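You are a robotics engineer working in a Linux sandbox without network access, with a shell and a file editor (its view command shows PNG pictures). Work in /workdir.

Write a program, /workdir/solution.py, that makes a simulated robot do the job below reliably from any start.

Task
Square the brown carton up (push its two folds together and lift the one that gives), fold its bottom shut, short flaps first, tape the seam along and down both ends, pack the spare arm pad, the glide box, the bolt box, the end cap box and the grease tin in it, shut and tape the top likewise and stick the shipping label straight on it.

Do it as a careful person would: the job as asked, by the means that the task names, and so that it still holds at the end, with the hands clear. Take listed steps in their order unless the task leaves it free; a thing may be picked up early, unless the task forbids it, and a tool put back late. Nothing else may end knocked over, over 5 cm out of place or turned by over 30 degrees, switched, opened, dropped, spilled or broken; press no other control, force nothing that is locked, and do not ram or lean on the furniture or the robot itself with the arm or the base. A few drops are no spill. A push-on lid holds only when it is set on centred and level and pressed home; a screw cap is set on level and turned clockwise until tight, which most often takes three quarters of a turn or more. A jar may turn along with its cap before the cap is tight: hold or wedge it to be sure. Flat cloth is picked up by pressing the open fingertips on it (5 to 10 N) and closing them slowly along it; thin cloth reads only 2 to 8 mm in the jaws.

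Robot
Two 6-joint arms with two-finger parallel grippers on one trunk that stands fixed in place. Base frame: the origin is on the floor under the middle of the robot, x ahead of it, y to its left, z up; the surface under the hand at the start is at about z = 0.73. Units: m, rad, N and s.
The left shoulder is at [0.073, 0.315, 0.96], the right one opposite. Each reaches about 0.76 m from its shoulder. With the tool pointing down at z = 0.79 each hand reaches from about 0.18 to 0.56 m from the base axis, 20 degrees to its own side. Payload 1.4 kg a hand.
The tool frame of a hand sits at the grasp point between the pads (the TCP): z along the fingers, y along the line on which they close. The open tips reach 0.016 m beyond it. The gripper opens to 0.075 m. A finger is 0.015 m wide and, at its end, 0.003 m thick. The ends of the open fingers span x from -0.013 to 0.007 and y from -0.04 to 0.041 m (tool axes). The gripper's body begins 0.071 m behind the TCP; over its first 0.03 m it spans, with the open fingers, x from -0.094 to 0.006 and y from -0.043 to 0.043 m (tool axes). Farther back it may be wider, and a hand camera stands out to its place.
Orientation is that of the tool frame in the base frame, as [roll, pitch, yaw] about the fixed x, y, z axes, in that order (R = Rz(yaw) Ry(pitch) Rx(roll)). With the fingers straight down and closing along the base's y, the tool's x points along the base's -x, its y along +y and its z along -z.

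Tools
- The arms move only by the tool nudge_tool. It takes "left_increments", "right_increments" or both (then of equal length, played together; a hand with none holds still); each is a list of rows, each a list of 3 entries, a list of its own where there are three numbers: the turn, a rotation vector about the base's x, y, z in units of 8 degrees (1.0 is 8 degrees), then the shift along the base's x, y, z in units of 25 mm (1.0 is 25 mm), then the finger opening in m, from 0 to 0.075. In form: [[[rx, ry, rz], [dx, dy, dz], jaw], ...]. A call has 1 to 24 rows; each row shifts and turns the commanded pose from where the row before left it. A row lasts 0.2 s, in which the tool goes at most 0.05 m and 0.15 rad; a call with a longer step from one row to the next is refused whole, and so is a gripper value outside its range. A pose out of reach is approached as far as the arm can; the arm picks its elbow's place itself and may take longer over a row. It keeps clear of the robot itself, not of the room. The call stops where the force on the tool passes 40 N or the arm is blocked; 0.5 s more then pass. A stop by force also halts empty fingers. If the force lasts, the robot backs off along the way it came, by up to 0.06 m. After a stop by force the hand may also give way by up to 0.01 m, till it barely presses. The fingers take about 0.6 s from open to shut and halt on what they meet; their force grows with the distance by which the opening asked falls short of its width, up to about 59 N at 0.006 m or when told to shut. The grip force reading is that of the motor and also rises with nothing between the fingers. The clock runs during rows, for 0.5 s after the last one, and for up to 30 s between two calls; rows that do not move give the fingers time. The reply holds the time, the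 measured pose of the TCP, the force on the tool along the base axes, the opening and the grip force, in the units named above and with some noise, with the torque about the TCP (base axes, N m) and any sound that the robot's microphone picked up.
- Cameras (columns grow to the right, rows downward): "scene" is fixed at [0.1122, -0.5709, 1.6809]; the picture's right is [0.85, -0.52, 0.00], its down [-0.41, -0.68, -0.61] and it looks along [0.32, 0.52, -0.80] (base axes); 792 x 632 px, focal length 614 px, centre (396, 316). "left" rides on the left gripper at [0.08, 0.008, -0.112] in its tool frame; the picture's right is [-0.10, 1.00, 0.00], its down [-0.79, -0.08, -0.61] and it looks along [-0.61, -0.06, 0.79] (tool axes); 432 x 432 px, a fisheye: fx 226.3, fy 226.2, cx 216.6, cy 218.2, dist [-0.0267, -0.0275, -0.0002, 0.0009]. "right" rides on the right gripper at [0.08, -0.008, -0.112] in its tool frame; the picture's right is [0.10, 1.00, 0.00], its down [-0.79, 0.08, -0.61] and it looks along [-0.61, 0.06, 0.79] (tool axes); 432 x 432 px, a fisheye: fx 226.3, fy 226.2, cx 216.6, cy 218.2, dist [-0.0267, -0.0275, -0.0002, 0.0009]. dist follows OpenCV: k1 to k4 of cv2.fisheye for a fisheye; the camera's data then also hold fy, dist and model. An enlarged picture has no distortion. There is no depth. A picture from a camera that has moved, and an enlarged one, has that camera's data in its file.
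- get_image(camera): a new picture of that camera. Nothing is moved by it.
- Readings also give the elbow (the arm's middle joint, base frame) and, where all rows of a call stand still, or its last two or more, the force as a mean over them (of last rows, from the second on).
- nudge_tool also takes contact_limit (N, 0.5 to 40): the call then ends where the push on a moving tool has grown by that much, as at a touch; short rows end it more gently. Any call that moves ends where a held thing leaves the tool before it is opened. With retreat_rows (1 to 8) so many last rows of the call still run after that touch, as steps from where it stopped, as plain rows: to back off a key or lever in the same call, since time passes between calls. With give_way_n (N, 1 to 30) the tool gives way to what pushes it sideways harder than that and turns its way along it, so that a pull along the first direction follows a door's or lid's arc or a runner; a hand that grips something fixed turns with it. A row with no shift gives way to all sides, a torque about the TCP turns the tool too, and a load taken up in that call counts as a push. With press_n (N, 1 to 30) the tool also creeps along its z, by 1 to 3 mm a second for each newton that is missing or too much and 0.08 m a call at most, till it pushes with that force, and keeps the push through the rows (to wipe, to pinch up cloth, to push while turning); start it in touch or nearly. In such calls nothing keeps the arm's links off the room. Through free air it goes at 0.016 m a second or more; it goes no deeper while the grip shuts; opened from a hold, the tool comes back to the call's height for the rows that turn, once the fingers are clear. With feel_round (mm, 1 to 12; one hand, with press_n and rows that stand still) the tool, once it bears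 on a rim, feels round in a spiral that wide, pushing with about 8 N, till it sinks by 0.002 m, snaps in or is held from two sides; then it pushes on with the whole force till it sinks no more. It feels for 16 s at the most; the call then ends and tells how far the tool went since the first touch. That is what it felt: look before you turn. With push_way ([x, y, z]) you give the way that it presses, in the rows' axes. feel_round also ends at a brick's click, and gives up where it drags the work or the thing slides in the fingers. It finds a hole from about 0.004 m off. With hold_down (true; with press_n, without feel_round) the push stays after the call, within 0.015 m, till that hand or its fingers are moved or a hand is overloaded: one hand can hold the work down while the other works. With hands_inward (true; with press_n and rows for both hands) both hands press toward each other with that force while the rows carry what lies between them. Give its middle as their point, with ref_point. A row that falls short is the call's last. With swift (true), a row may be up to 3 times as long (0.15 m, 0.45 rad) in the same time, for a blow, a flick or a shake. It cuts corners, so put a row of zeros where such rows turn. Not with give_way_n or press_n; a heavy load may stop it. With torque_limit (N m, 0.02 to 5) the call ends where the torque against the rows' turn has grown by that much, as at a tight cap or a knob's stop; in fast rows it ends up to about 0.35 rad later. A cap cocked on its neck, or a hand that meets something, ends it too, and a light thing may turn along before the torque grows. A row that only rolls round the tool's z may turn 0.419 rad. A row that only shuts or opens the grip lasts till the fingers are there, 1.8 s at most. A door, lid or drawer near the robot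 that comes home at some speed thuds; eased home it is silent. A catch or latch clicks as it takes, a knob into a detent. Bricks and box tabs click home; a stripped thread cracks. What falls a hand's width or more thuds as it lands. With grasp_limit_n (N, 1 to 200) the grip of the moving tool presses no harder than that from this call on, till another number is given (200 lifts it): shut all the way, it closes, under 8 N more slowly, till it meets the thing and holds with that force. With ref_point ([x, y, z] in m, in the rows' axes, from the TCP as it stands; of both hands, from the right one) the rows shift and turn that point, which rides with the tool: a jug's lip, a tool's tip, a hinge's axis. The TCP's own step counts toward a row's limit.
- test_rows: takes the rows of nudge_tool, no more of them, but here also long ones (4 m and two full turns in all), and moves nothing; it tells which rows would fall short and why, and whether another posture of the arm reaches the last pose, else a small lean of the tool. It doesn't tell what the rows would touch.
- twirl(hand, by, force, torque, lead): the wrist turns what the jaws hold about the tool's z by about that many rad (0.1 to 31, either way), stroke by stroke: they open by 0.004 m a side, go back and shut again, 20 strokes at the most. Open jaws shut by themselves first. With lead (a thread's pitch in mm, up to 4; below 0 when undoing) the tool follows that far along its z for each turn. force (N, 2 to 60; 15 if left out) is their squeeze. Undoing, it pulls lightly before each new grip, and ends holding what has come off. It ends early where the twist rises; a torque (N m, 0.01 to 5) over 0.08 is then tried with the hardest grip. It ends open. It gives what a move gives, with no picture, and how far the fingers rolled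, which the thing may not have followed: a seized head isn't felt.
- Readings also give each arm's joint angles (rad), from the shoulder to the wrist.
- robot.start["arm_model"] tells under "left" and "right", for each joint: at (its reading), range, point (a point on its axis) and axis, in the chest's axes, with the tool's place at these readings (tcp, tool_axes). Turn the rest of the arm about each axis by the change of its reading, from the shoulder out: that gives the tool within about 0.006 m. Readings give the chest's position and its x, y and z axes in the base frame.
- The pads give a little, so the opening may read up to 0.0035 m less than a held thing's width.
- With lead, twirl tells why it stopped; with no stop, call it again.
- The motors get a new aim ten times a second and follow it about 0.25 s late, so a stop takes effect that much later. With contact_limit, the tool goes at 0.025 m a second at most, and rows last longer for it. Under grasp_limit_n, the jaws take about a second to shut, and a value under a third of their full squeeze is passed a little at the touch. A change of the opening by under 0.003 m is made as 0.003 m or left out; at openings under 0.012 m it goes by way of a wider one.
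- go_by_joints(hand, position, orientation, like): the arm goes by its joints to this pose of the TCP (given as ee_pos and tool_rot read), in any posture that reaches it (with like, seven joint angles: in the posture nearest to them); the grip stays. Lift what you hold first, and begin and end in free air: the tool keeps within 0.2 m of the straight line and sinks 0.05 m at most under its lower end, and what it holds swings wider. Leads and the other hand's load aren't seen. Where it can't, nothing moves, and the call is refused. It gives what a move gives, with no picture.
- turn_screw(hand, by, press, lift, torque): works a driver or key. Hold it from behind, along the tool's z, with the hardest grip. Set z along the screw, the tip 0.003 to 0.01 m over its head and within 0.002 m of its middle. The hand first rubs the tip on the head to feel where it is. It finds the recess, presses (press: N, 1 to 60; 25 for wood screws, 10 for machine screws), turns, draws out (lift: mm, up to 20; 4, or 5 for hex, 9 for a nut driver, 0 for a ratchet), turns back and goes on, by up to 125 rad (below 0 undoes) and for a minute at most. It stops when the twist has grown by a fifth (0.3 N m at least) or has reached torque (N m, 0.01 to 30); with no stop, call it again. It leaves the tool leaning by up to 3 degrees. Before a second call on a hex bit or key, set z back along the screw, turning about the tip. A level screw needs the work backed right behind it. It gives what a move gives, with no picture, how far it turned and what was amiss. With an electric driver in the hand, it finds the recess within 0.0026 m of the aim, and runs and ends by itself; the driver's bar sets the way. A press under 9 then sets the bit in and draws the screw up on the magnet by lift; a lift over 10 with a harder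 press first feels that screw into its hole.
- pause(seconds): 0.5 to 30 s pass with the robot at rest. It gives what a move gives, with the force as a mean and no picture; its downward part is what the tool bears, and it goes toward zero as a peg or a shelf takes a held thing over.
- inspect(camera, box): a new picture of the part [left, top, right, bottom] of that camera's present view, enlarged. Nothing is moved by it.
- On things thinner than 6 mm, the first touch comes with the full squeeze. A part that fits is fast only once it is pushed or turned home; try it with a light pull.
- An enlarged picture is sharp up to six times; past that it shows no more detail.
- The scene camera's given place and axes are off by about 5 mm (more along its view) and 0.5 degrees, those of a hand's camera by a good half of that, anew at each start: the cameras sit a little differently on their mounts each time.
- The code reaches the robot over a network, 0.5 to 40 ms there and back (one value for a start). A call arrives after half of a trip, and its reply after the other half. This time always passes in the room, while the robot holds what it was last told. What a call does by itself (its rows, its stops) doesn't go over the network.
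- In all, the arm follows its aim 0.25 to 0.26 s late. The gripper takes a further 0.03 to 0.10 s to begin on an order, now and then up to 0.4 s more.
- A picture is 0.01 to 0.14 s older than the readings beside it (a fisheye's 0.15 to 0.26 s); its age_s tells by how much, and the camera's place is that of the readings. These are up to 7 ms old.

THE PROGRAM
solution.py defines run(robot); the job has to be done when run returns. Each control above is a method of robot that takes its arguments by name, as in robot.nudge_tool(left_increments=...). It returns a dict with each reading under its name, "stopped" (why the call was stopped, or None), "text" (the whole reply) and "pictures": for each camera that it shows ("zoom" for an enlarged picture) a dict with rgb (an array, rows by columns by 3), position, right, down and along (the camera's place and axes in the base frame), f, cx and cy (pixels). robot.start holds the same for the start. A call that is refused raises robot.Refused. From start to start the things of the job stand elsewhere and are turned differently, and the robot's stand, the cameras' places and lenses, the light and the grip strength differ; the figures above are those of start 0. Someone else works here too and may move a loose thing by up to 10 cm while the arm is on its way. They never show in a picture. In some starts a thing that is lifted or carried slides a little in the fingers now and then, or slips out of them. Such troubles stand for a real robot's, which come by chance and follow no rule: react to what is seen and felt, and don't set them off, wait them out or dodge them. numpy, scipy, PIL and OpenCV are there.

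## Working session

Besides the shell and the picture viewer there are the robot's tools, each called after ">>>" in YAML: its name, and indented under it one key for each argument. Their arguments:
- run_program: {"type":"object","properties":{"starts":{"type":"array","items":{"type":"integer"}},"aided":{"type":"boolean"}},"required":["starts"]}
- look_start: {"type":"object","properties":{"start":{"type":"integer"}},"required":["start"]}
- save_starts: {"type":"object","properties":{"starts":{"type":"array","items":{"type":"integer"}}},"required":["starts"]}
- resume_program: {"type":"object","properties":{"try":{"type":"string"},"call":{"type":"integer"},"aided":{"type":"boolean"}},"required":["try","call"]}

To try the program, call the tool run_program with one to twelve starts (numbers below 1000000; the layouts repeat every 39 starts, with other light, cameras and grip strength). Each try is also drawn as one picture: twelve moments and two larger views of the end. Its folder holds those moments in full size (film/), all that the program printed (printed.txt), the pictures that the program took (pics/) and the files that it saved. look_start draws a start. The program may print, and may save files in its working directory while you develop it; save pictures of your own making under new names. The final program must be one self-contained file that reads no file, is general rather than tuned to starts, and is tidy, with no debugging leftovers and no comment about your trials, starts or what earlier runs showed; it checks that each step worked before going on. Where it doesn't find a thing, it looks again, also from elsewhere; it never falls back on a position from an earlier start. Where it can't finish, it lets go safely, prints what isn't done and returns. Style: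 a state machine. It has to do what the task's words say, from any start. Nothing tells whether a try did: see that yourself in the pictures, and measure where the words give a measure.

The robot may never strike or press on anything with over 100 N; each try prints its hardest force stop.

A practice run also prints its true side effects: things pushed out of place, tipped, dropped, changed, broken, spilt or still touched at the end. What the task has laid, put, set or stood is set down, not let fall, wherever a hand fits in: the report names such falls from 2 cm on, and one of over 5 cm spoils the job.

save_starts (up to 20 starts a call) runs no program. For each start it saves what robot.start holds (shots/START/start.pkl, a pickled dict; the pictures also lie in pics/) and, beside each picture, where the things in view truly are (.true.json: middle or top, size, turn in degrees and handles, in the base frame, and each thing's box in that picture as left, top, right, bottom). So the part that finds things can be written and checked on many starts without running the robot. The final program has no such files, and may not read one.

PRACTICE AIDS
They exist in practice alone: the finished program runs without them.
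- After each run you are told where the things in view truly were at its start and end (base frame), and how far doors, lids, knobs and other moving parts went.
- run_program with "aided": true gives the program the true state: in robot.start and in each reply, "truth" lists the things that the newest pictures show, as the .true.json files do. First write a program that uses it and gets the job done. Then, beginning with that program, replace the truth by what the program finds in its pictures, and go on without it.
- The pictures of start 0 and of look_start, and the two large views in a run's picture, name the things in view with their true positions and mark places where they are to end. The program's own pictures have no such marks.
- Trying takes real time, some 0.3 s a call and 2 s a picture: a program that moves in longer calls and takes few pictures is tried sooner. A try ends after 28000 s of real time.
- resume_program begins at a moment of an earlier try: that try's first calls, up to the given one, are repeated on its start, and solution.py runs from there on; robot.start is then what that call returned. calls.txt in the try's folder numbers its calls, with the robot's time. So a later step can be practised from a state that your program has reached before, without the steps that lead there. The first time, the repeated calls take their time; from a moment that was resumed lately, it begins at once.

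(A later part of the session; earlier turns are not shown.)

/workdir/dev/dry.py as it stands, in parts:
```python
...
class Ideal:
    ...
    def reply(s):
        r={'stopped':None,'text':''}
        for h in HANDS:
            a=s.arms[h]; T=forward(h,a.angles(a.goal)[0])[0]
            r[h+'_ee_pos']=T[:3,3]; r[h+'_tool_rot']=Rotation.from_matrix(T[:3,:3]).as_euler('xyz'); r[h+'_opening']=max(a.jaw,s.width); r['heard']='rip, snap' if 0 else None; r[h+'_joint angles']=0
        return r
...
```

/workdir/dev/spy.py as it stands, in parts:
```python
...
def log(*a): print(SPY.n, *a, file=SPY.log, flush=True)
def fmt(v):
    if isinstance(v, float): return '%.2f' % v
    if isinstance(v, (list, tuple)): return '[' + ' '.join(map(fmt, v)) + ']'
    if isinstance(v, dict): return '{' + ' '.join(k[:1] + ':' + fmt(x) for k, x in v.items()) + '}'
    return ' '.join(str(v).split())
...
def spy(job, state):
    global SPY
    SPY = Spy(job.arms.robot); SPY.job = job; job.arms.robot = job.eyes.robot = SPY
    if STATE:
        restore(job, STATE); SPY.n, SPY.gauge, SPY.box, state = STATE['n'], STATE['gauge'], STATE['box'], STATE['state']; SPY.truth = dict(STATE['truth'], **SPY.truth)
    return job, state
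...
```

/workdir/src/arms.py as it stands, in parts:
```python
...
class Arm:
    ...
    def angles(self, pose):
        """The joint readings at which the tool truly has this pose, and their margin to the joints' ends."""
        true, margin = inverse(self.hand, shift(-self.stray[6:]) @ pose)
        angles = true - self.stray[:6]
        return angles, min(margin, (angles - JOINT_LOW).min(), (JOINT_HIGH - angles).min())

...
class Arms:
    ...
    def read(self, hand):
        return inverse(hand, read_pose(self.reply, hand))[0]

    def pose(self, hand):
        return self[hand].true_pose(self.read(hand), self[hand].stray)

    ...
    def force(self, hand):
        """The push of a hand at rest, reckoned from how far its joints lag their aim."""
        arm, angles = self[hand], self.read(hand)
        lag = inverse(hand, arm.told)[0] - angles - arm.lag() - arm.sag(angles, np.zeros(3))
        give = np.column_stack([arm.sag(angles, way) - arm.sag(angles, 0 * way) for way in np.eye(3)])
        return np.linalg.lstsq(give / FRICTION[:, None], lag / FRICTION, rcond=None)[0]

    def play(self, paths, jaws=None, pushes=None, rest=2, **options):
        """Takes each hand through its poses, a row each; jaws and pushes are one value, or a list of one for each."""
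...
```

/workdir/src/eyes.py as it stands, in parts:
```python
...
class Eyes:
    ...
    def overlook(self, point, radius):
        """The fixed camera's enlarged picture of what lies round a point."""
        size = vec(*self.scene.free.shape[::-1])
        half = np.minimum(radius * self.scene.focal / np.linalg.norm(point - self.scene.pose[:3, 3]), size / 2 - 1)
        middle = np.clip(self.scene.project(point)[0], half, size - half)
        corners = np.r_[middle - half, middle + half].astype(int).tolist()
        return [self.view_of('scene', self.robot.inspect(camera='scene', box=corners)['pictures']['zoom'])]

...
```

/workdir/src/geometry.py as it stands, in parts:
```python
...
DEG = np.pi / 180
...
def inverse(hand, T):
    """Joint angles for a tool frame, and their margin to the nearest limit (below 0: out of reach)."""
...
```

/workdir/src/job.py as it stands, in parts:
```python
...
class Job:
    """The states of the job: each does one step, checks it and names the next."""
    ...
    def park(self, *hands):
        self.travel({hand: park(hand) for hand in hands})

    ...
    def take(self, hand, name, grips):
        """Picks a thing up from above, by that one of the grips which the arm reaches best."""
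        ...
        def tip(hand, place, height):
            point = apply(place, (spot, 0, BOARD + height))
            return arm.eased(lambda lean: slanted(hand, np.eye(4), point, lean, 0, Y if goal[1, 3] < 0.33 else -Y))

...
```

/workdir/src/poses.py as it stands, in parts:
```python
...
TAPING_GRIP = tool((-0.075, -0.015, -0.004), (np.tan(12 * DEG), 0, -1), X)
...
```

View /workdir/view/m.png

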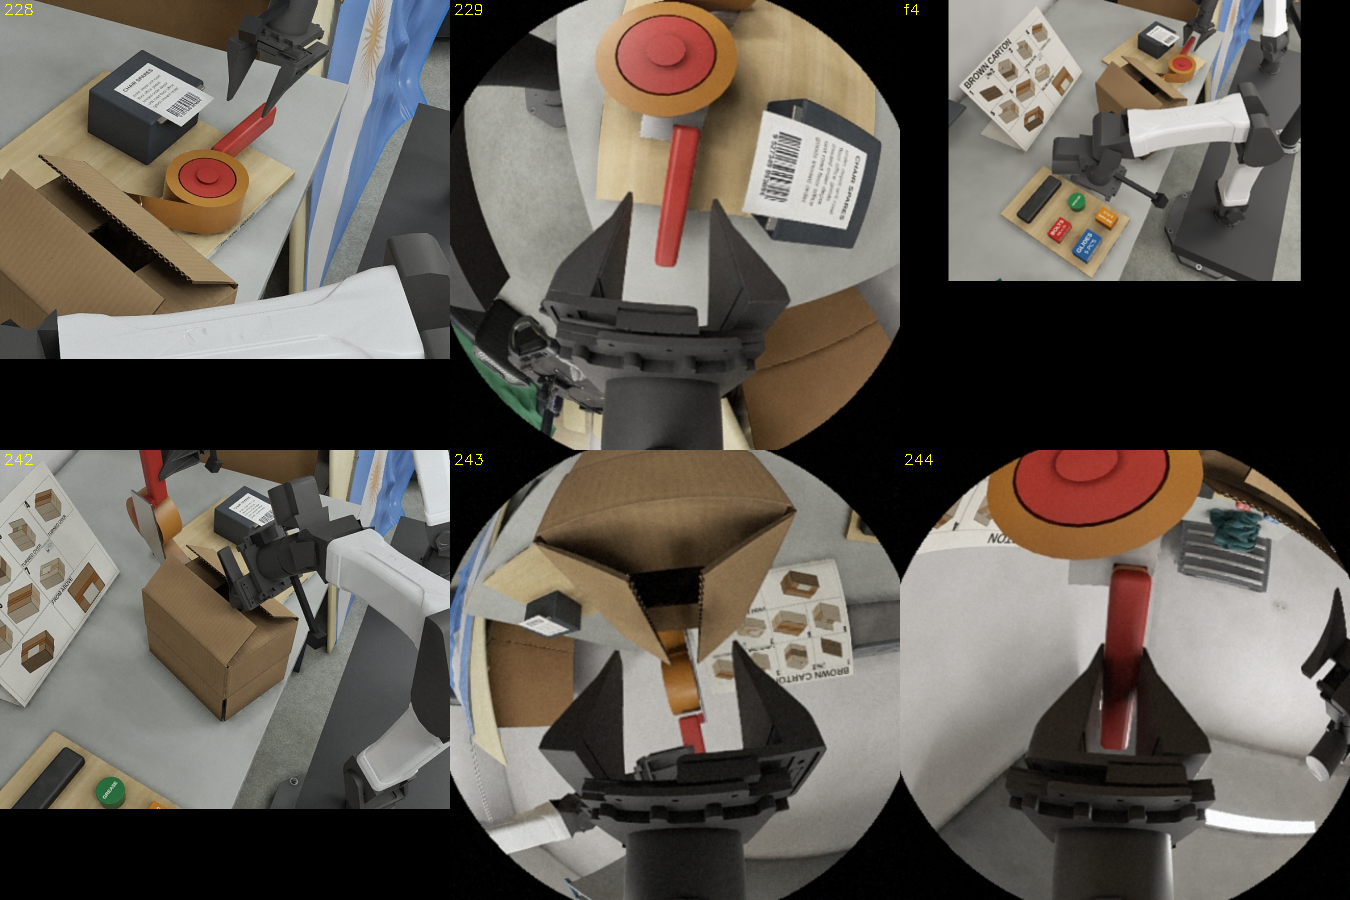

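```bash
cd /workdir; cat > /tmp/x.py <<'E'

def run(robot):
    job,state=spy(Job(robot),''); A=job.arms; play=A.play
    def p(paths,*a,**k):
        play(paths,*a,**k)
        for h in paths: log(h,'rows',len(paths[h]),'dp',fmt((A.pose(h)-A[h].goal)[:3,3]*1000),'dq',fmt((A.read(h)-A[h].angles(A[h].goal)[0])*1000),'told',fmt((inverse(h,A[h].told)[0]-A.read(h))*1000),'q',fmt(A.read(h)/DEG),'lead',fmt(A[h].lead),'F',fmt(A.force(h)), A.reply[h+'_contact_force'])
        if 'right' in paths: job.eyes.overlook(A.tip('right'),0.25)
    A.play=p
    job.park('left'); job.take('right','gun',[TAPING_GRIP]); log(A['right'].friction*1000, A['right'].stray*1000)
E
python3 dev/build.py resume=071_start19:tape extra=/tmp/x.py
```

```text
resume 071_start19 call 194
```

>>> resume_program:
  try: "071_start19"
  call: 194
  aided: true

```text
start 19: the program crashed; ended at 305 s after 18 calls; force stops 1, the hardest at 40 N; side effects: tape gun is still touched; picture: runs/072_start19/film.png
truly, at the start (base frame, m): brown carton middle [0.422, 0.183, 0.732], turned -85.0 degrees; spare arm pad middle [0.581, 0.434, 0.754], turned -98.0 degrees; brown carton inside top [0.378, 0.179, 0.818], turned -85.0 degrees; glide box middle [0.379, 0.504, 0.761], turned -98.0 degrees; bolt box middle [0.473, 0.495, 0.757], turned -98.0 degrees; end cap box middle [0.365, 0.41, 0.759], turned -8.0 degrees; grease tin middle [0.47, 0.399, 0.757], turned -98.0 degrees; shipping label middle [0.483, -0.366, 0.817], turned -107.0 degrees; brown carton back bottom flap middle [0.344, 0.006, 0.742], turned to 0.0 degrees (shut 90.0, open 0.0); brown carton back wall middle [0.438, 0.014, 0.742], turned to 178.0 degrees (shut 90.0, open 0.0); brown carton front bottom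 flap middle [0.329, 0.175, 0.732], turned to 0.0 degrees (shut 90.0, open 0.0); brown carton left bottom flap middle [0.33, 0.21, 0.739], turned to 0.0 degrees (shut 90.0, open 0.0); brown carton left wall middle [0.419, 0.218, 0.739], turned to 2.0 degrees (shut 90.0, open 0.0); brown carton back top flap middle [0.531, 0.023, 0.742], turned to 0.0 degrees (shut 90.0, open 0.0); teal work t-shirt middle [0.477, 0.772, 0.774], its own corners (two of the hem, then the upper outer ends) [[0.383, 0.764, 0.734], [0.488, 0.792, 0.732], [0.397, 0.644, 0.742], [0.408, 0.832, 0.731]], the middle of its top edge [0.588, 0.74, 0.734], 12% lying open; brown carton front top flap middle [0.516, 0.192, 0.732], turned to 0.0 degrees (shut 90.0, open 0.0)
truly, at the end (base frame, m): brown carton middle [0.38, -0.04, 0.866], turned -26.0 degrees; spare arm pad middle [0.581, 0.434, 0.754], turned -98.0 degrees; brown carton inside top [0.418, 0.038, 0.911], turned -26.0 degrees; glide box middle [0.379, 0.504, 0.761], turned -98.0 degrees; bolt box middle [0.473, 0.495, 0.757], turned -98.0 degrees; end cap box middle [0.365, 0.41, 0.759], turned -8.0 degrees; grease tin middle [0.47, 0.399, 0.757], turned -98.0 degrees; shipping label middle [0.483, -0.366, 0.817], turned -107.0 degrees; red tape gun middle [0.414, -0.3, 0.776], turned 76.0 degrees; label feeder middle [0.508, -0.373, 0.779], turned -107.0 degrees; packing board middle [0.488, -0.294, 0.736], turned -107.0 degrees; order board middle [0.487, 0.448, 0.736], turned -98.0 degrees; brown carton front top flap middle [0.381, -0.039, 0.773], turned to 1.2 degrees (shut 90.0, open 0.0); brown carton left wall middle [0.309, 0.091, 0.866], turned to 89.5 degrees (shut 90.0, open 0.0); brown carton back wall middle [0.458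, 0.115, 0.866], turned to 90.5 degrees (shut 90.0, open 0.0); brown carton back bottom flap middle [0.443, 0.084, 0.943], turned to 52.9 degrees (shut 90.0, open 0.0)
truly, parts that move: brown carton back bottom flap turns from 90 (shut) to 0 (open) degrees: 0 at the start, -1.5 to 89.8 on the way, 52.9 at the end; brown carton back wall turns from 90 (shut) to 0 (open) degrees: 178 at the start, 89.1 to 178 on the way, 90.5 at the end; brown carton front bottom flap turns from 90 (shut) to 0 (open) degrees: 0 at the start, -2 to 90.4 on the way, 53.4 at the end; brown carton left bottom flap turns from 90 (shut) to 0 (open) degrees: 0 at the start, -0.7 to 153.5 on the way, 93.6 at the end; brown carton left wall turns from 90 (shut) to 0 (open) degrees: 2 at the start, 2 to 90.9 on the way, 89.5 at the end; brown carton back top flap turns from 90 (shut) to 0 (open) degrees: 0 at the start, 0 to 1.4 on the way, 0.1 at the end; brown carton front top flap turns from 90 (shut) to 0 (open) degrees: 0 at the start, 0 to 3.8 on the way, 1.2 at the end; brown carton right bottom flap turns from 90 (shut) to 0 (open) degrees: 0.2 at the start, 0.2 to 149.2 on the way, 91 at the end
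Traceback (most recent call last):
  File "solution.py", line 2015, in run
    job.park('left'); job.take('right','gun',[TAPING_GRIP]); log(A['right'].friction*1000, A['right'].stray*1000)
                      ~~~~~~~~^^^^^^^^^^^^^^^^^^^^^^^^^^^^^
  File "solution.py", line 1240, in take
    arms.stay(5, jaws={hand: 0}, grasp_limit_n=squeeze)
    ~~~~~~~~~^^^^^^^^^^^^^^^^^^^^^^^^^^^^^^^^^^^^^^^^^^
  File "solution.py", line 794, in stay
    self.play({hand: [self[hand].goal] * rows for hand in {**(jaws or {}), **(pushes or {})}}, jaws, pushes, **options)
    ~~~~~~~~~^^^^^^^^^^^^^^^^^^^^^^^^^^^^^^^^^^^^^^^^^^^^^^^^^^^^^^^^^^^^^^^^^^^^^^^^^^^^^^^^^^^^^^^^^^^^^^^^^^^^^^^^^^
  File "solution.py", line 2011, in p
    play(paths,*a,**k)
    ~~~~^^^^^^^^^^^^^^
  File "solution.py", line 761, in play
    raise Trouble(self.reply['stopped'] or 'a hand fell short of its place')
<run_path>.Trouble: stopped in row 1 (right hand): the force on the tool passed its limit at 40 N (the readings are from after the stop); the commanded pose is now the measured one
```

```bash
cd /workdir; ls; ls -t tries 2>/dev/null | head; dev/l 19 230 | tail -60
```

```text
dev
pics
runs
shots
solution.py
src
src_old_1914
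start0
view
## 072_start19
195 left rows 9 dp [-1.4 2.1 -3.4] dq [10.5 2.4 11.3 -8.1 -3.9 2.8] told [ -4.5 18.6 -28.1 26. -15.2 11.2] q [ 28.2 4.1 95.5 69.2 -13.1 27.5] lead [ 1. 1. -1. 1. -1. 1.] F [ 0. -0.7 1.2] [-6.3, -2.8, -4.4]
196 right rows 20 dp [-2.3 -1.2 -0.1] dq [ -7.9 2. -0.8 7.7 2.4 -10.2] told [ 1.9 -23.7 17.1 -24.1 -22.4 25.1] q [-26.9 19.1 116.9 45.3 11.3 75.5] lead [-1. -1. 1. -1. -1. 1.] F [ 0.8 1.2 -2.6] [5.8, -2.9, -0.8]
199 find met [0.44 0.44] gun at 0.373 -0.292 0.771 73 err -3.0 1.9 -0.1 mm 1.2 deg
200 right rows 2 dp [-6.6 4.1 2.3] dq [ 0.4 -3.6 -1.5 37.9 3.6 -6.2] told [ -6.4 24.2 17.8 -54.3 -19.2 21.1] q [-27.5 23.9 122.2 36.3 11.4 77. ] lead [-1. 1. 1. -1. -0.8 1. ] F [ 1.4 -0.2 -1.8] [0.3, 0.1, 7.2]
202 right rows 1 dp [0.3 0.1 1.3] dq [-2.5 -2.3 -1. 1.8 6.4 -7.2] told [ -3.5 22.9 17.3 -51.8 -22. 28.3] q [-27.7 24. 122.3 34.2 11.6 77. ] lead [-1. 1. 1. -1. -0.8 1. ] F [ 0.3 0.4 -1.5] [-0.3, 2.1, 6.6]
204 right rows 1 dp [ 0.3 -0.1 1.3] dq [-2.9 -3.3 0.4 0.5 6.5 -3.6] told [ -3.1 23.8 15.9 -50.5 -26.5 31.9] q [-27.7 23.9 122.3 34.2 11.6 77.2] lead [-1. 1. 1. -1. -1. 1.] F [ 0.2 0.5 -1.5] [0.4, 1.5, 6.0]
206 right rows 3 dp [21.2 -6.1 25. ] dq [-16.2 -55. -25.9 1.9 62.6 0.2] told [ 10.2 75.6 42.2 -51.9 -82.6 28.1] q [-28.5 26.8 122.5 26.7 14.8 77.4] lead [-1. 1. 1. -1. -1. 1.] F [ 2.1 3.5 -14.1] [-3.5, -1.0, 19.0]
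208 right rows 1 dp [21.3 -4. 22.6] dq [-16.8 -51.5 -11. -23.5 76.5 2.1] told [ 22.8 101.5 53.2 -26.5 -126.5 26.3] q [-28.5 27. 123.3 25.3 15.6 77.5] lead [ 1. 1. 1. -1. -1. 1.] F [ 1.1 3.3 -13.3] [-4.0, -4.4, 26.7]
210 right rows 1 dp [20. -2.6 22.2] dq [-15.1 -50.1 -10.7 -17.9 76.9 1.1] told [ 37.9 100.1 60.7 35.9 -126.9 27.2] q [-28.4 27.1 123.3 25.6 15.6 77.4] lead [ 1. 1. 1. 1. -1. 1.] F [ 1.1 3. -12.9] [-3.6, -5.5, 25.3]
212    ! nudge_tool {'stopped': 'stopped in row 1 (right hand): the force on the tool passed its limit at 40 N (the readings are from after the stop); the commanded pose is now the measured 
```

```bash
cd /workdir; wc src/*.py; cat src/arms.py
```

```text
  315  1867 15889 src/arms.py
   57   343  2547 src/body.py
  188  1229 10997 src/eyes.py
  119   645  4181 src/geometry.py
  703  4336 38677 src/job.py
  113   958  6042 src/poses.py
  108   686  4952 src/shapes.py
  262  1935 14553 src/vision.py
 1865 11999 97838 total


# ---------------------------------------------------------------- moving

STIFFNESS = vec(80, 80, 80, 9.6, 9.6, 9.6)
FRICTION = vec(0.006, 0.021, 0.0165, 0.017, 0.02, 0.014)
# The bar that the arms stand on and the robot's mast; the table, and the back of it where the leaflet stands.
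TRUNK = [box(shift(-0.09, 0, 0.845), (0.47, 1.0, 0.13), GREY), disc(shift(-0.05, 0, 1.2), 0.1, 0.8, GREY)]
FIXED = TRUNK + [box(shift(0.75, 0, TABLE - 0.05), (1.0, 3.0, 0.1), GREY), box(shift(0.85, 0, TABLE + 0.12), (0.26, 0.5, 0.24), GREY)]
ROOM, ELBOW_BENT = 0.025, vec(0, 0, 0.36, 0, 0, 0)


class Trouble(Exception):
    """A step didn't go as it should."""


def find_way(start, end, allowed):
    """A short row of postures from start to end over allowed ones, found by growing a tree from each; or none."""
    def free(a, b):
        return all(map(allowed, np.linspace(b, a, int(np.abs(b - a).max() / 0.06) + 2)[:-1]))

    def nearest(tree, angles):
        return min(tree, key=lambda way: np.abs(way[-1] - angles).sum())

    if free(start, end):
        return [start, end]
    chance, trees = np.random.default_rng(0), ([[start]], [[end]])
    for k in range(1500):
        aim = np.clip(start + chance.random() * (end - start) + chance.normal(0, 0.6, 6), JOINT_LOW + ELBOW_BENT + 0.1, JOINT_HIGH - 0.1)
        way = nearest(trees[k % 2], aim)
        angles = way[-1] + (aim - way[-1]) * min(1, chance.uniform(0.05, 0.35) / np.abs(aim - way[-1]).max())
        if free(way[-1], angles):
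            trees[k % 2].append(way + [angles])
            back = nearest(trees[1 - k % 2], angles)
            if free(angles, back[-1]):
                break
    else:
        return []
    way = (way + [angles] + back[::-1])[::-1 if k % 2 else 1]
    for _ in range(40):
        i, j = np.sort(chance.choice(len(way) - 1, 2, replace=False))
        a, b = (way[n] + chance.random() * (way[n + 1] - way[n]) for n in (i, j))
        if free(a, b):
            way = way[:i + 1] + [a, b] + way[j + 1:]
    short = way[:1]
    while len(way) > 1:
        way = way[max(n for n in range(1, len(way)) if n == 1 or free(way[0], way[n])):]
        short.append(way[0])
    return short


def stretched(poses, count):
    """So many poses along a row of them, after the first."""
    marks = np.linspace(0, len(poses) - 1.000001, count + 1)[1:]
    return [blend(poses[int(mark)], poses[int(mark) + 1], mark % 1) for mark in marks]


class Arm:
    """One arm: how its readings stray from the truth, what it was last told, and what it bears."""

    def __init__(self, hand, reply):
        self.hand, self.side = hand, SIDE[hand]
        self.stray, self.friction = np.zeros(9), np.array([FRICTION, FRICTION])
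        self.jaw, self.held, self.point, self.lost = 0.075, None, TIP * Z, False
        self.start_over(reply)

    def start_over(self, reply):
        self.told = read_pose(reply, self.hand)
        self.goal = self.true_pose(inverse(self.hand, self.told)[0], self.stray)
        self.lead, self.push = np.zeros(6), np.zeros(3)

    def lag(self):
        """How far friction keeps each joint behind its aim, after the way it went last."""
        return self.lead * np.where(self.lead > 0, *self.friction)

    def true_pose(self, angles, stray):
        """Where the tool is when the joints read these angles; stray holds six joint offsets and a shift."""
        return shift(stray[6:]) @ forward(self.hand, angles + stray[:6])[0]

    def set_stray(self, stray):
        self.goal, self.stray = self.true_pose(self.angles(self.goal)[0], stray), stray

    def angles(self, pose):
        """The joint readings at which the tool truly has this pose, and their margin to the joints' ends."""
        true, margin = inverse(self.hand, shift(-self.stray[6:]) @ pose)
        angles = true - self.stray[:6]
        return angles, min(margin, (angles - JOINT_LOW).min(), (JOINT_HIGH - angles).min())

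    def margin(self, pose):
        return self.angles(pose)[1]

    def ease(self, pose):
        """How well a pose is within reach: by its margin to the joints' ends and by the room beside the robot's trunk."""
        angles, margin = self.angles(pose)
        return min(margin, 4 * clearance(arm_balls(self.hand, angles, 0.03)[UPPER_BALLS:], TRUNK))

    def easiest(self, make, options, margin=0.1):
        """The first option for which make gives poses well within reach, or else the one nearest to that."""
        margins = []
        for option in options:
            margins.append(min(map(self.ease, np.reshape(make(option), (-1, 4, 4)))))
            if margins[-1] >= margin:
                break
        return options[int(np.argmax(margins))]

    def eased(self, make, options=range(0, 60, 2), margin=0.1):
        """The pose that make gives for the easiest option."""
        return make(self.easiest(make, options, margin))

    def above(self, pose, height):
        return self.leant(raised(pose, height), 0.1, 50)

    def leant(self, pose, margin, most):
        """A pose leaning toward the shoulder about the working point, by as few degrees as give that margin."""
        if self.margin(pose) >= margin:
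            return pose
        point = apply(pose, self.point)
        axis = unit(np.cross(point - SHOULDER[self.hand], Z))
        return self.eased(lambda lean: turn(lean * DEG * axis, point) @ pose, np.arange(0, most, 1), margin)

    def balls(self, angles, jaw, loaded=True):
        balls = arm_balls(self.hand, angles + self.stray[:6], jaw) + np.r_[self.stray[6:], 0]
        if self.held and loaded:
            balls = np.vstack([balls, moved(self.true_pose(angles, self.stray) @ self.held.pose, self.held.balls)])
        return balls

    def sag(self, angles, push):
        """How far the soft joints give under a push and under the weight of what is held."""
        pose, points, axes = forward(self.hand, angles + self.stray[:6])
        torque = np.cross(axes, apply(pose, self.point) - points) @ push
        if self.held:
            torque += np.cross(axes, (pose @ self.held.pose)[:3, 3] - points) @ Z * self.held.weight
        return torque / STIFFNESS

    def route(self, goal, jaw, obstacles, other_arm=None):
        """Poses, a row apart, that take the arm to a goal with room to spare; none if no way is found."""
        def gaps(angles):
            balls = self.balls(angles, max(jaw, self.jaw))
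            return vec(clearance(balls[UPPER_BALLS:], obstacles + FIXED), ball_gap(balls[:UPPER_BALLS], balls[ARM_BALLS:]),
                       1 if other_arm is None else ball_gap(balls, other_arm))

        def roomy(angles):
            need = np.min([gap + 0.04 * np.abs(angles - end).max() for end, gap in zip(ends, end_gaps)], 0)
            return (gaps(angles) > np.minimum(need, ROOM) - 0.004).all()

        ends = [self.angles(pose)[0] for pose in (self.goal, goal)]
        end_gaps = [gaps(end) for end in ends]
        way, poses = find_way(*ends, roomy), []
        for a, b in zip(way, way[1:]):
            fine = [self.true_pose(angles, self.stray) for angles in np.linspace(a, b, 9)]
            count = max(pieces_between(p, q, 0.04 / 8, 0.135 / 8) for p, q in zip(fine, fine[1:]))
            poses += [self.true_pose(angles, self.stray) for angles in np.linspace(a, b, count + 1)[1:]]
        return poses


class Arms:
    """Moves both arms in true coordinates, making up for their stray, friction and softness."""

    def __init__(self, robot):
        self.robot, self.reply = robot, robot.start
        self.arm = {hand: Arm(hand, robot.start) for hand in HANDS}
        self.heard = []

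    def __getitem__(self, hand):
        return self.arm[hand]

    def call(self, name, **arguments):
        try:
            self.reply = getattr(self.robot, name)(**arguments)
        except self.robot.Refused as refusal:
            raise Trouble(f'{name} was refused: {refusal}') from refusal
        self.heard.append(str(self.reply.get('heard') or ''))

    def read(self, hand):
        return inverse(hand, read_pose(self.reply, hand))[0]

    def pose(self, hand):
        return self[hand].true_pose(self.read(hand), self[hand].stray)

    def tip(self, hand):
        return apply(self.pose(hand), self[hand].point)

    def opening(self, hand):
        return self.reply[hand + '_opening']

    def force(self, hand):
        """The push of a hand at rest, reckoned from how far its joints lag their aim."""
        arm, angles = self[hand], self.read(hand)
        lag = inverse(hand, arm.told)[0] - angles - arm.lag() - arm.sag(angles, np.zeros(3))
        give = np.column_stack([arm.sag(angles, way) - arm.sag(angles, 0 * way) for way in np.eye(3)])
        return np.linalg.lstsq(give / FRICTION[:, None], lag / FRICTION, rcond=None)[0]

    def play(self, paths, jaws=None, pushes=None, rest=2, **options):
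        """Takes each hand through its poses, a row each; jaws and pushes are one value, or a list of one for each."""
        count = max(map(len, paths.values()))
        aims = {hand: self.aims(self[hand], path, (jaws or {}).get(hand), (pushes or {}).get(hand), count, rest)
                for hand, path in paths.items()}
        rows = {hand: [] for hand in paths}
        for k in range(count + rest):
            pieces = max(pieces_between(self[hand].told, aims[hand][k][0], 0.049, 0.148) for hand in paths)
            for hand in paths:
                arm, (aim, jaw) = self[hand], aims[hand][k]
                spin = rotvec(aim[:3, :3] @ arm.told[:3, :3].T) / (8 * DEG * pieces)
                rows[hand] += [[spin.tolist(), ((aim - arm.told)[:3, 3] / (0.025 * pieces)).tolist(), jaw]] * pieces
                arm.told, arm.jaw = aim, jaw
        total = len(rows[hand])
        for part in np.array_split(np.arange(total), -(-total // 24)):
            self.call('nudge_tool', **{hand + '_increments': [rows[hand][k] for k in part] for hand in rows}, **options)
            shortfalls = [float(length) for length in re.findall(r'short by ([\d.]+) m', self.reply['text'])]
            for hand in paths:
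                self[hand].lost |= bool(self.reply['stopped'] or shortfalls)
            if self.reply['stopped'] or max(shortfalls, default=0) > 0.006:
                for hand in paths:
                    self[hand].start_over(self.reply)
                raise Trouble(self.reply['stopped'] or 'a hand fell short of its place')

    @staticmethod
    def aims(arm, path, jaw, push, count, rest):
        """What the arm must be told, row by row, so that it follows a path with a push."""
        jaws = np.atleast_1d(arm.jaw if jaw is None else jaw)
        pushes = np.atleast_2d(arm.push if push is None else push)
        if len(pushes) == 1:
            pushes = np.linspace(arm.push, pushes[0], min(count, 4) + 1)[1:]
        last, aims = arm.angles(arm.goal)[0], []
        for k in range(count + rest):
            arm.goal, arm.push = path[min(k, len(path) - 1)], pushes[min(k, len(pushes) - 1)]
            arm.goal = arm.leant(arm.goal, 0.03, 12)
            angles = arm.angles(arm.goal)[0]
            arm.lead, last = np.clip(arm.lead + (angles - last) / 0.004, -1, 1), angles
            aim = angles + arm.lag() + arm.sag(angles, arm.push)
            aim = np.clip(aim, JOINT_LOW + ELBOW_BENT + 0.004, JOINT_HIGH - 0.004)
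            aims.append((forward(arm.hand, aim)[0], float(jaws[min(k, len(jaws) - 1)])))
        return aims

    def move(self, goals, step=0.03, **rest):
        """Takes each hand straight to a pose, or through a list of them, keeping pace with the other hand."""
        ways = {hand: [self[hand].goal] + (goal if isinstance(goal, list) else [goal]) for hand, goal in goals.items()}
        paths = {hand: [] for hand in ways}
        for k in range(1, max(map(len, ways.values()))):
            legs = {hand: (way[min(k - 1, len(way) - 1)], way[min(k, len(way) - 1)]) for hand, way in ways.items()}
            count = max(pieces_between(a, b, step, 0.12) for a, b in legs.values())
            for hand, (a, b) in legs.items():
                paths[hand] += [blend(a, b, (i + 1) / count) for i in range(count)]
        self.play(paths, **rest)

    def stay(self, rows=1, jaws=None, pushes=None, **options):
        """Changes the jaws or the pushes where the hands stand."""
        self.play({hand: [self[hand].goal] * rows for hand in {**(jaws or {}), **(pushes or {})}}, jaws, pushes, **options)

    def ease_off(self, *hands):
        """Takes the pushes off, and lets the hands stay where they have got to."""
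        self.play({hand: [self.pose(hand)] * 2 for hand in hands}, pushes={hand: 0 * Z for hand in hands}, rest=0)

    def wait(self, seconds):
        self.call('pause', seconds=seconds)

    def settle(self, *hands):
        """Takes out what friction has left of the way, in free air."""
        for _ in range(2):
            paths = {}
            for hand in hands:
                arm = self[hand]
                error = arm.angles(arm.goal)[0] - self.read(hand)
                off = np.abs(error) > 0.005
                if off.any():
                    learnt = off * error * np.array([arm.lead == 1, arm.lead == -1]) * arm.lead
                    arm.friction = np.clip(arm.friction + learnt, -0.01, 0.05)
                    arm.lead = np.where(off, np.sign(error), arm.lead)
                    paths[hand] = [arm.goal]
            if paths:
                self.play(paths)

    def anchor(self, hand):
        """Makes the arm's command known again after a stop, by naming the present pose outright."""
        arm, reply = self[hand], self.reply
        self.call('go_by_joints', hand=hand, position=reply[hand + '_ee_pos'], orientation=reply[hand + '_tool_rot'],
                  like=reply[hand + '_joint angles'])
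        arm.start_over(reply)
        arm.lost = False

    def travel(self, goals, obstacles, jaws=None):
        """Takes the hands through free air to poses, round whatever is in the way: together if they can, else in turn."""
        jaws = {hand: (jaws or {}).get(hand, self[hand].jaw) for hand in HANDS}
        if any(self[hand].margin(goal) < -0.05 for hand, goal in goals.items()):
            raise Trouble("a hand can't reach its place")

        def balls(hand, pose):
            return self[hand].balls(self[hand].angles(pose)[0], max(jaws[hand], self[hand].jaw))

        ends = {hand: (self[hand].goal, goals.get(hand, self[hand].goal)) for hand in HANDS}
        ways = {hand: self[hand].route(ends[hand][1], jaws[hand], obstacles) for hand in HANDS}
        if all(ways.values()):
            count = max(map(len, ways.values()))
            ways = {hand: stretched([self[hand].goal] + way, count) for hand, way in ways.items()}
            need = min(ROOM, *(ball_gap(*map(balls, HANDS, pair)) for pair in zip(*ends.values()))) - 0.004
            if all(ball_gap(*map(balls, HANDS, pair)) > need for pair in zip(*ways.values())):
                return self.follow({hand: ways[hand] for hand in goals}, jaws)
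        for one, other in (HANDS, HANDS[::-1]):
            ways = {one: self[one].route(ends[one][1], jaws[one], obstacles, balls(other, ends[other][0])),
                    other: self[other].route(ends[other][1], jaws[other], obstacles, balls(one, ends[one][1]))}
            if all(ways.values()):
                for hand in [hand for hand in ways if hand in goals]:
                    self.follow({hand: ways[hand]}, jaws)
                return None
        raise Trouble('no free way for the arms')

    def follow(self, ways, jaws):
        """Plays ways through free air; there an arm that was stopped earlier learns its command anew."""
        for hand in ways:
            self[hand].friction = (self[hand].friction + FRICTION) / 2
        self.play(ways, jaws)
        for hand, way in ways.items():
            if self[hand].lost:
                self.anchor(hand)
                self.move({hand: way[-1]})
```

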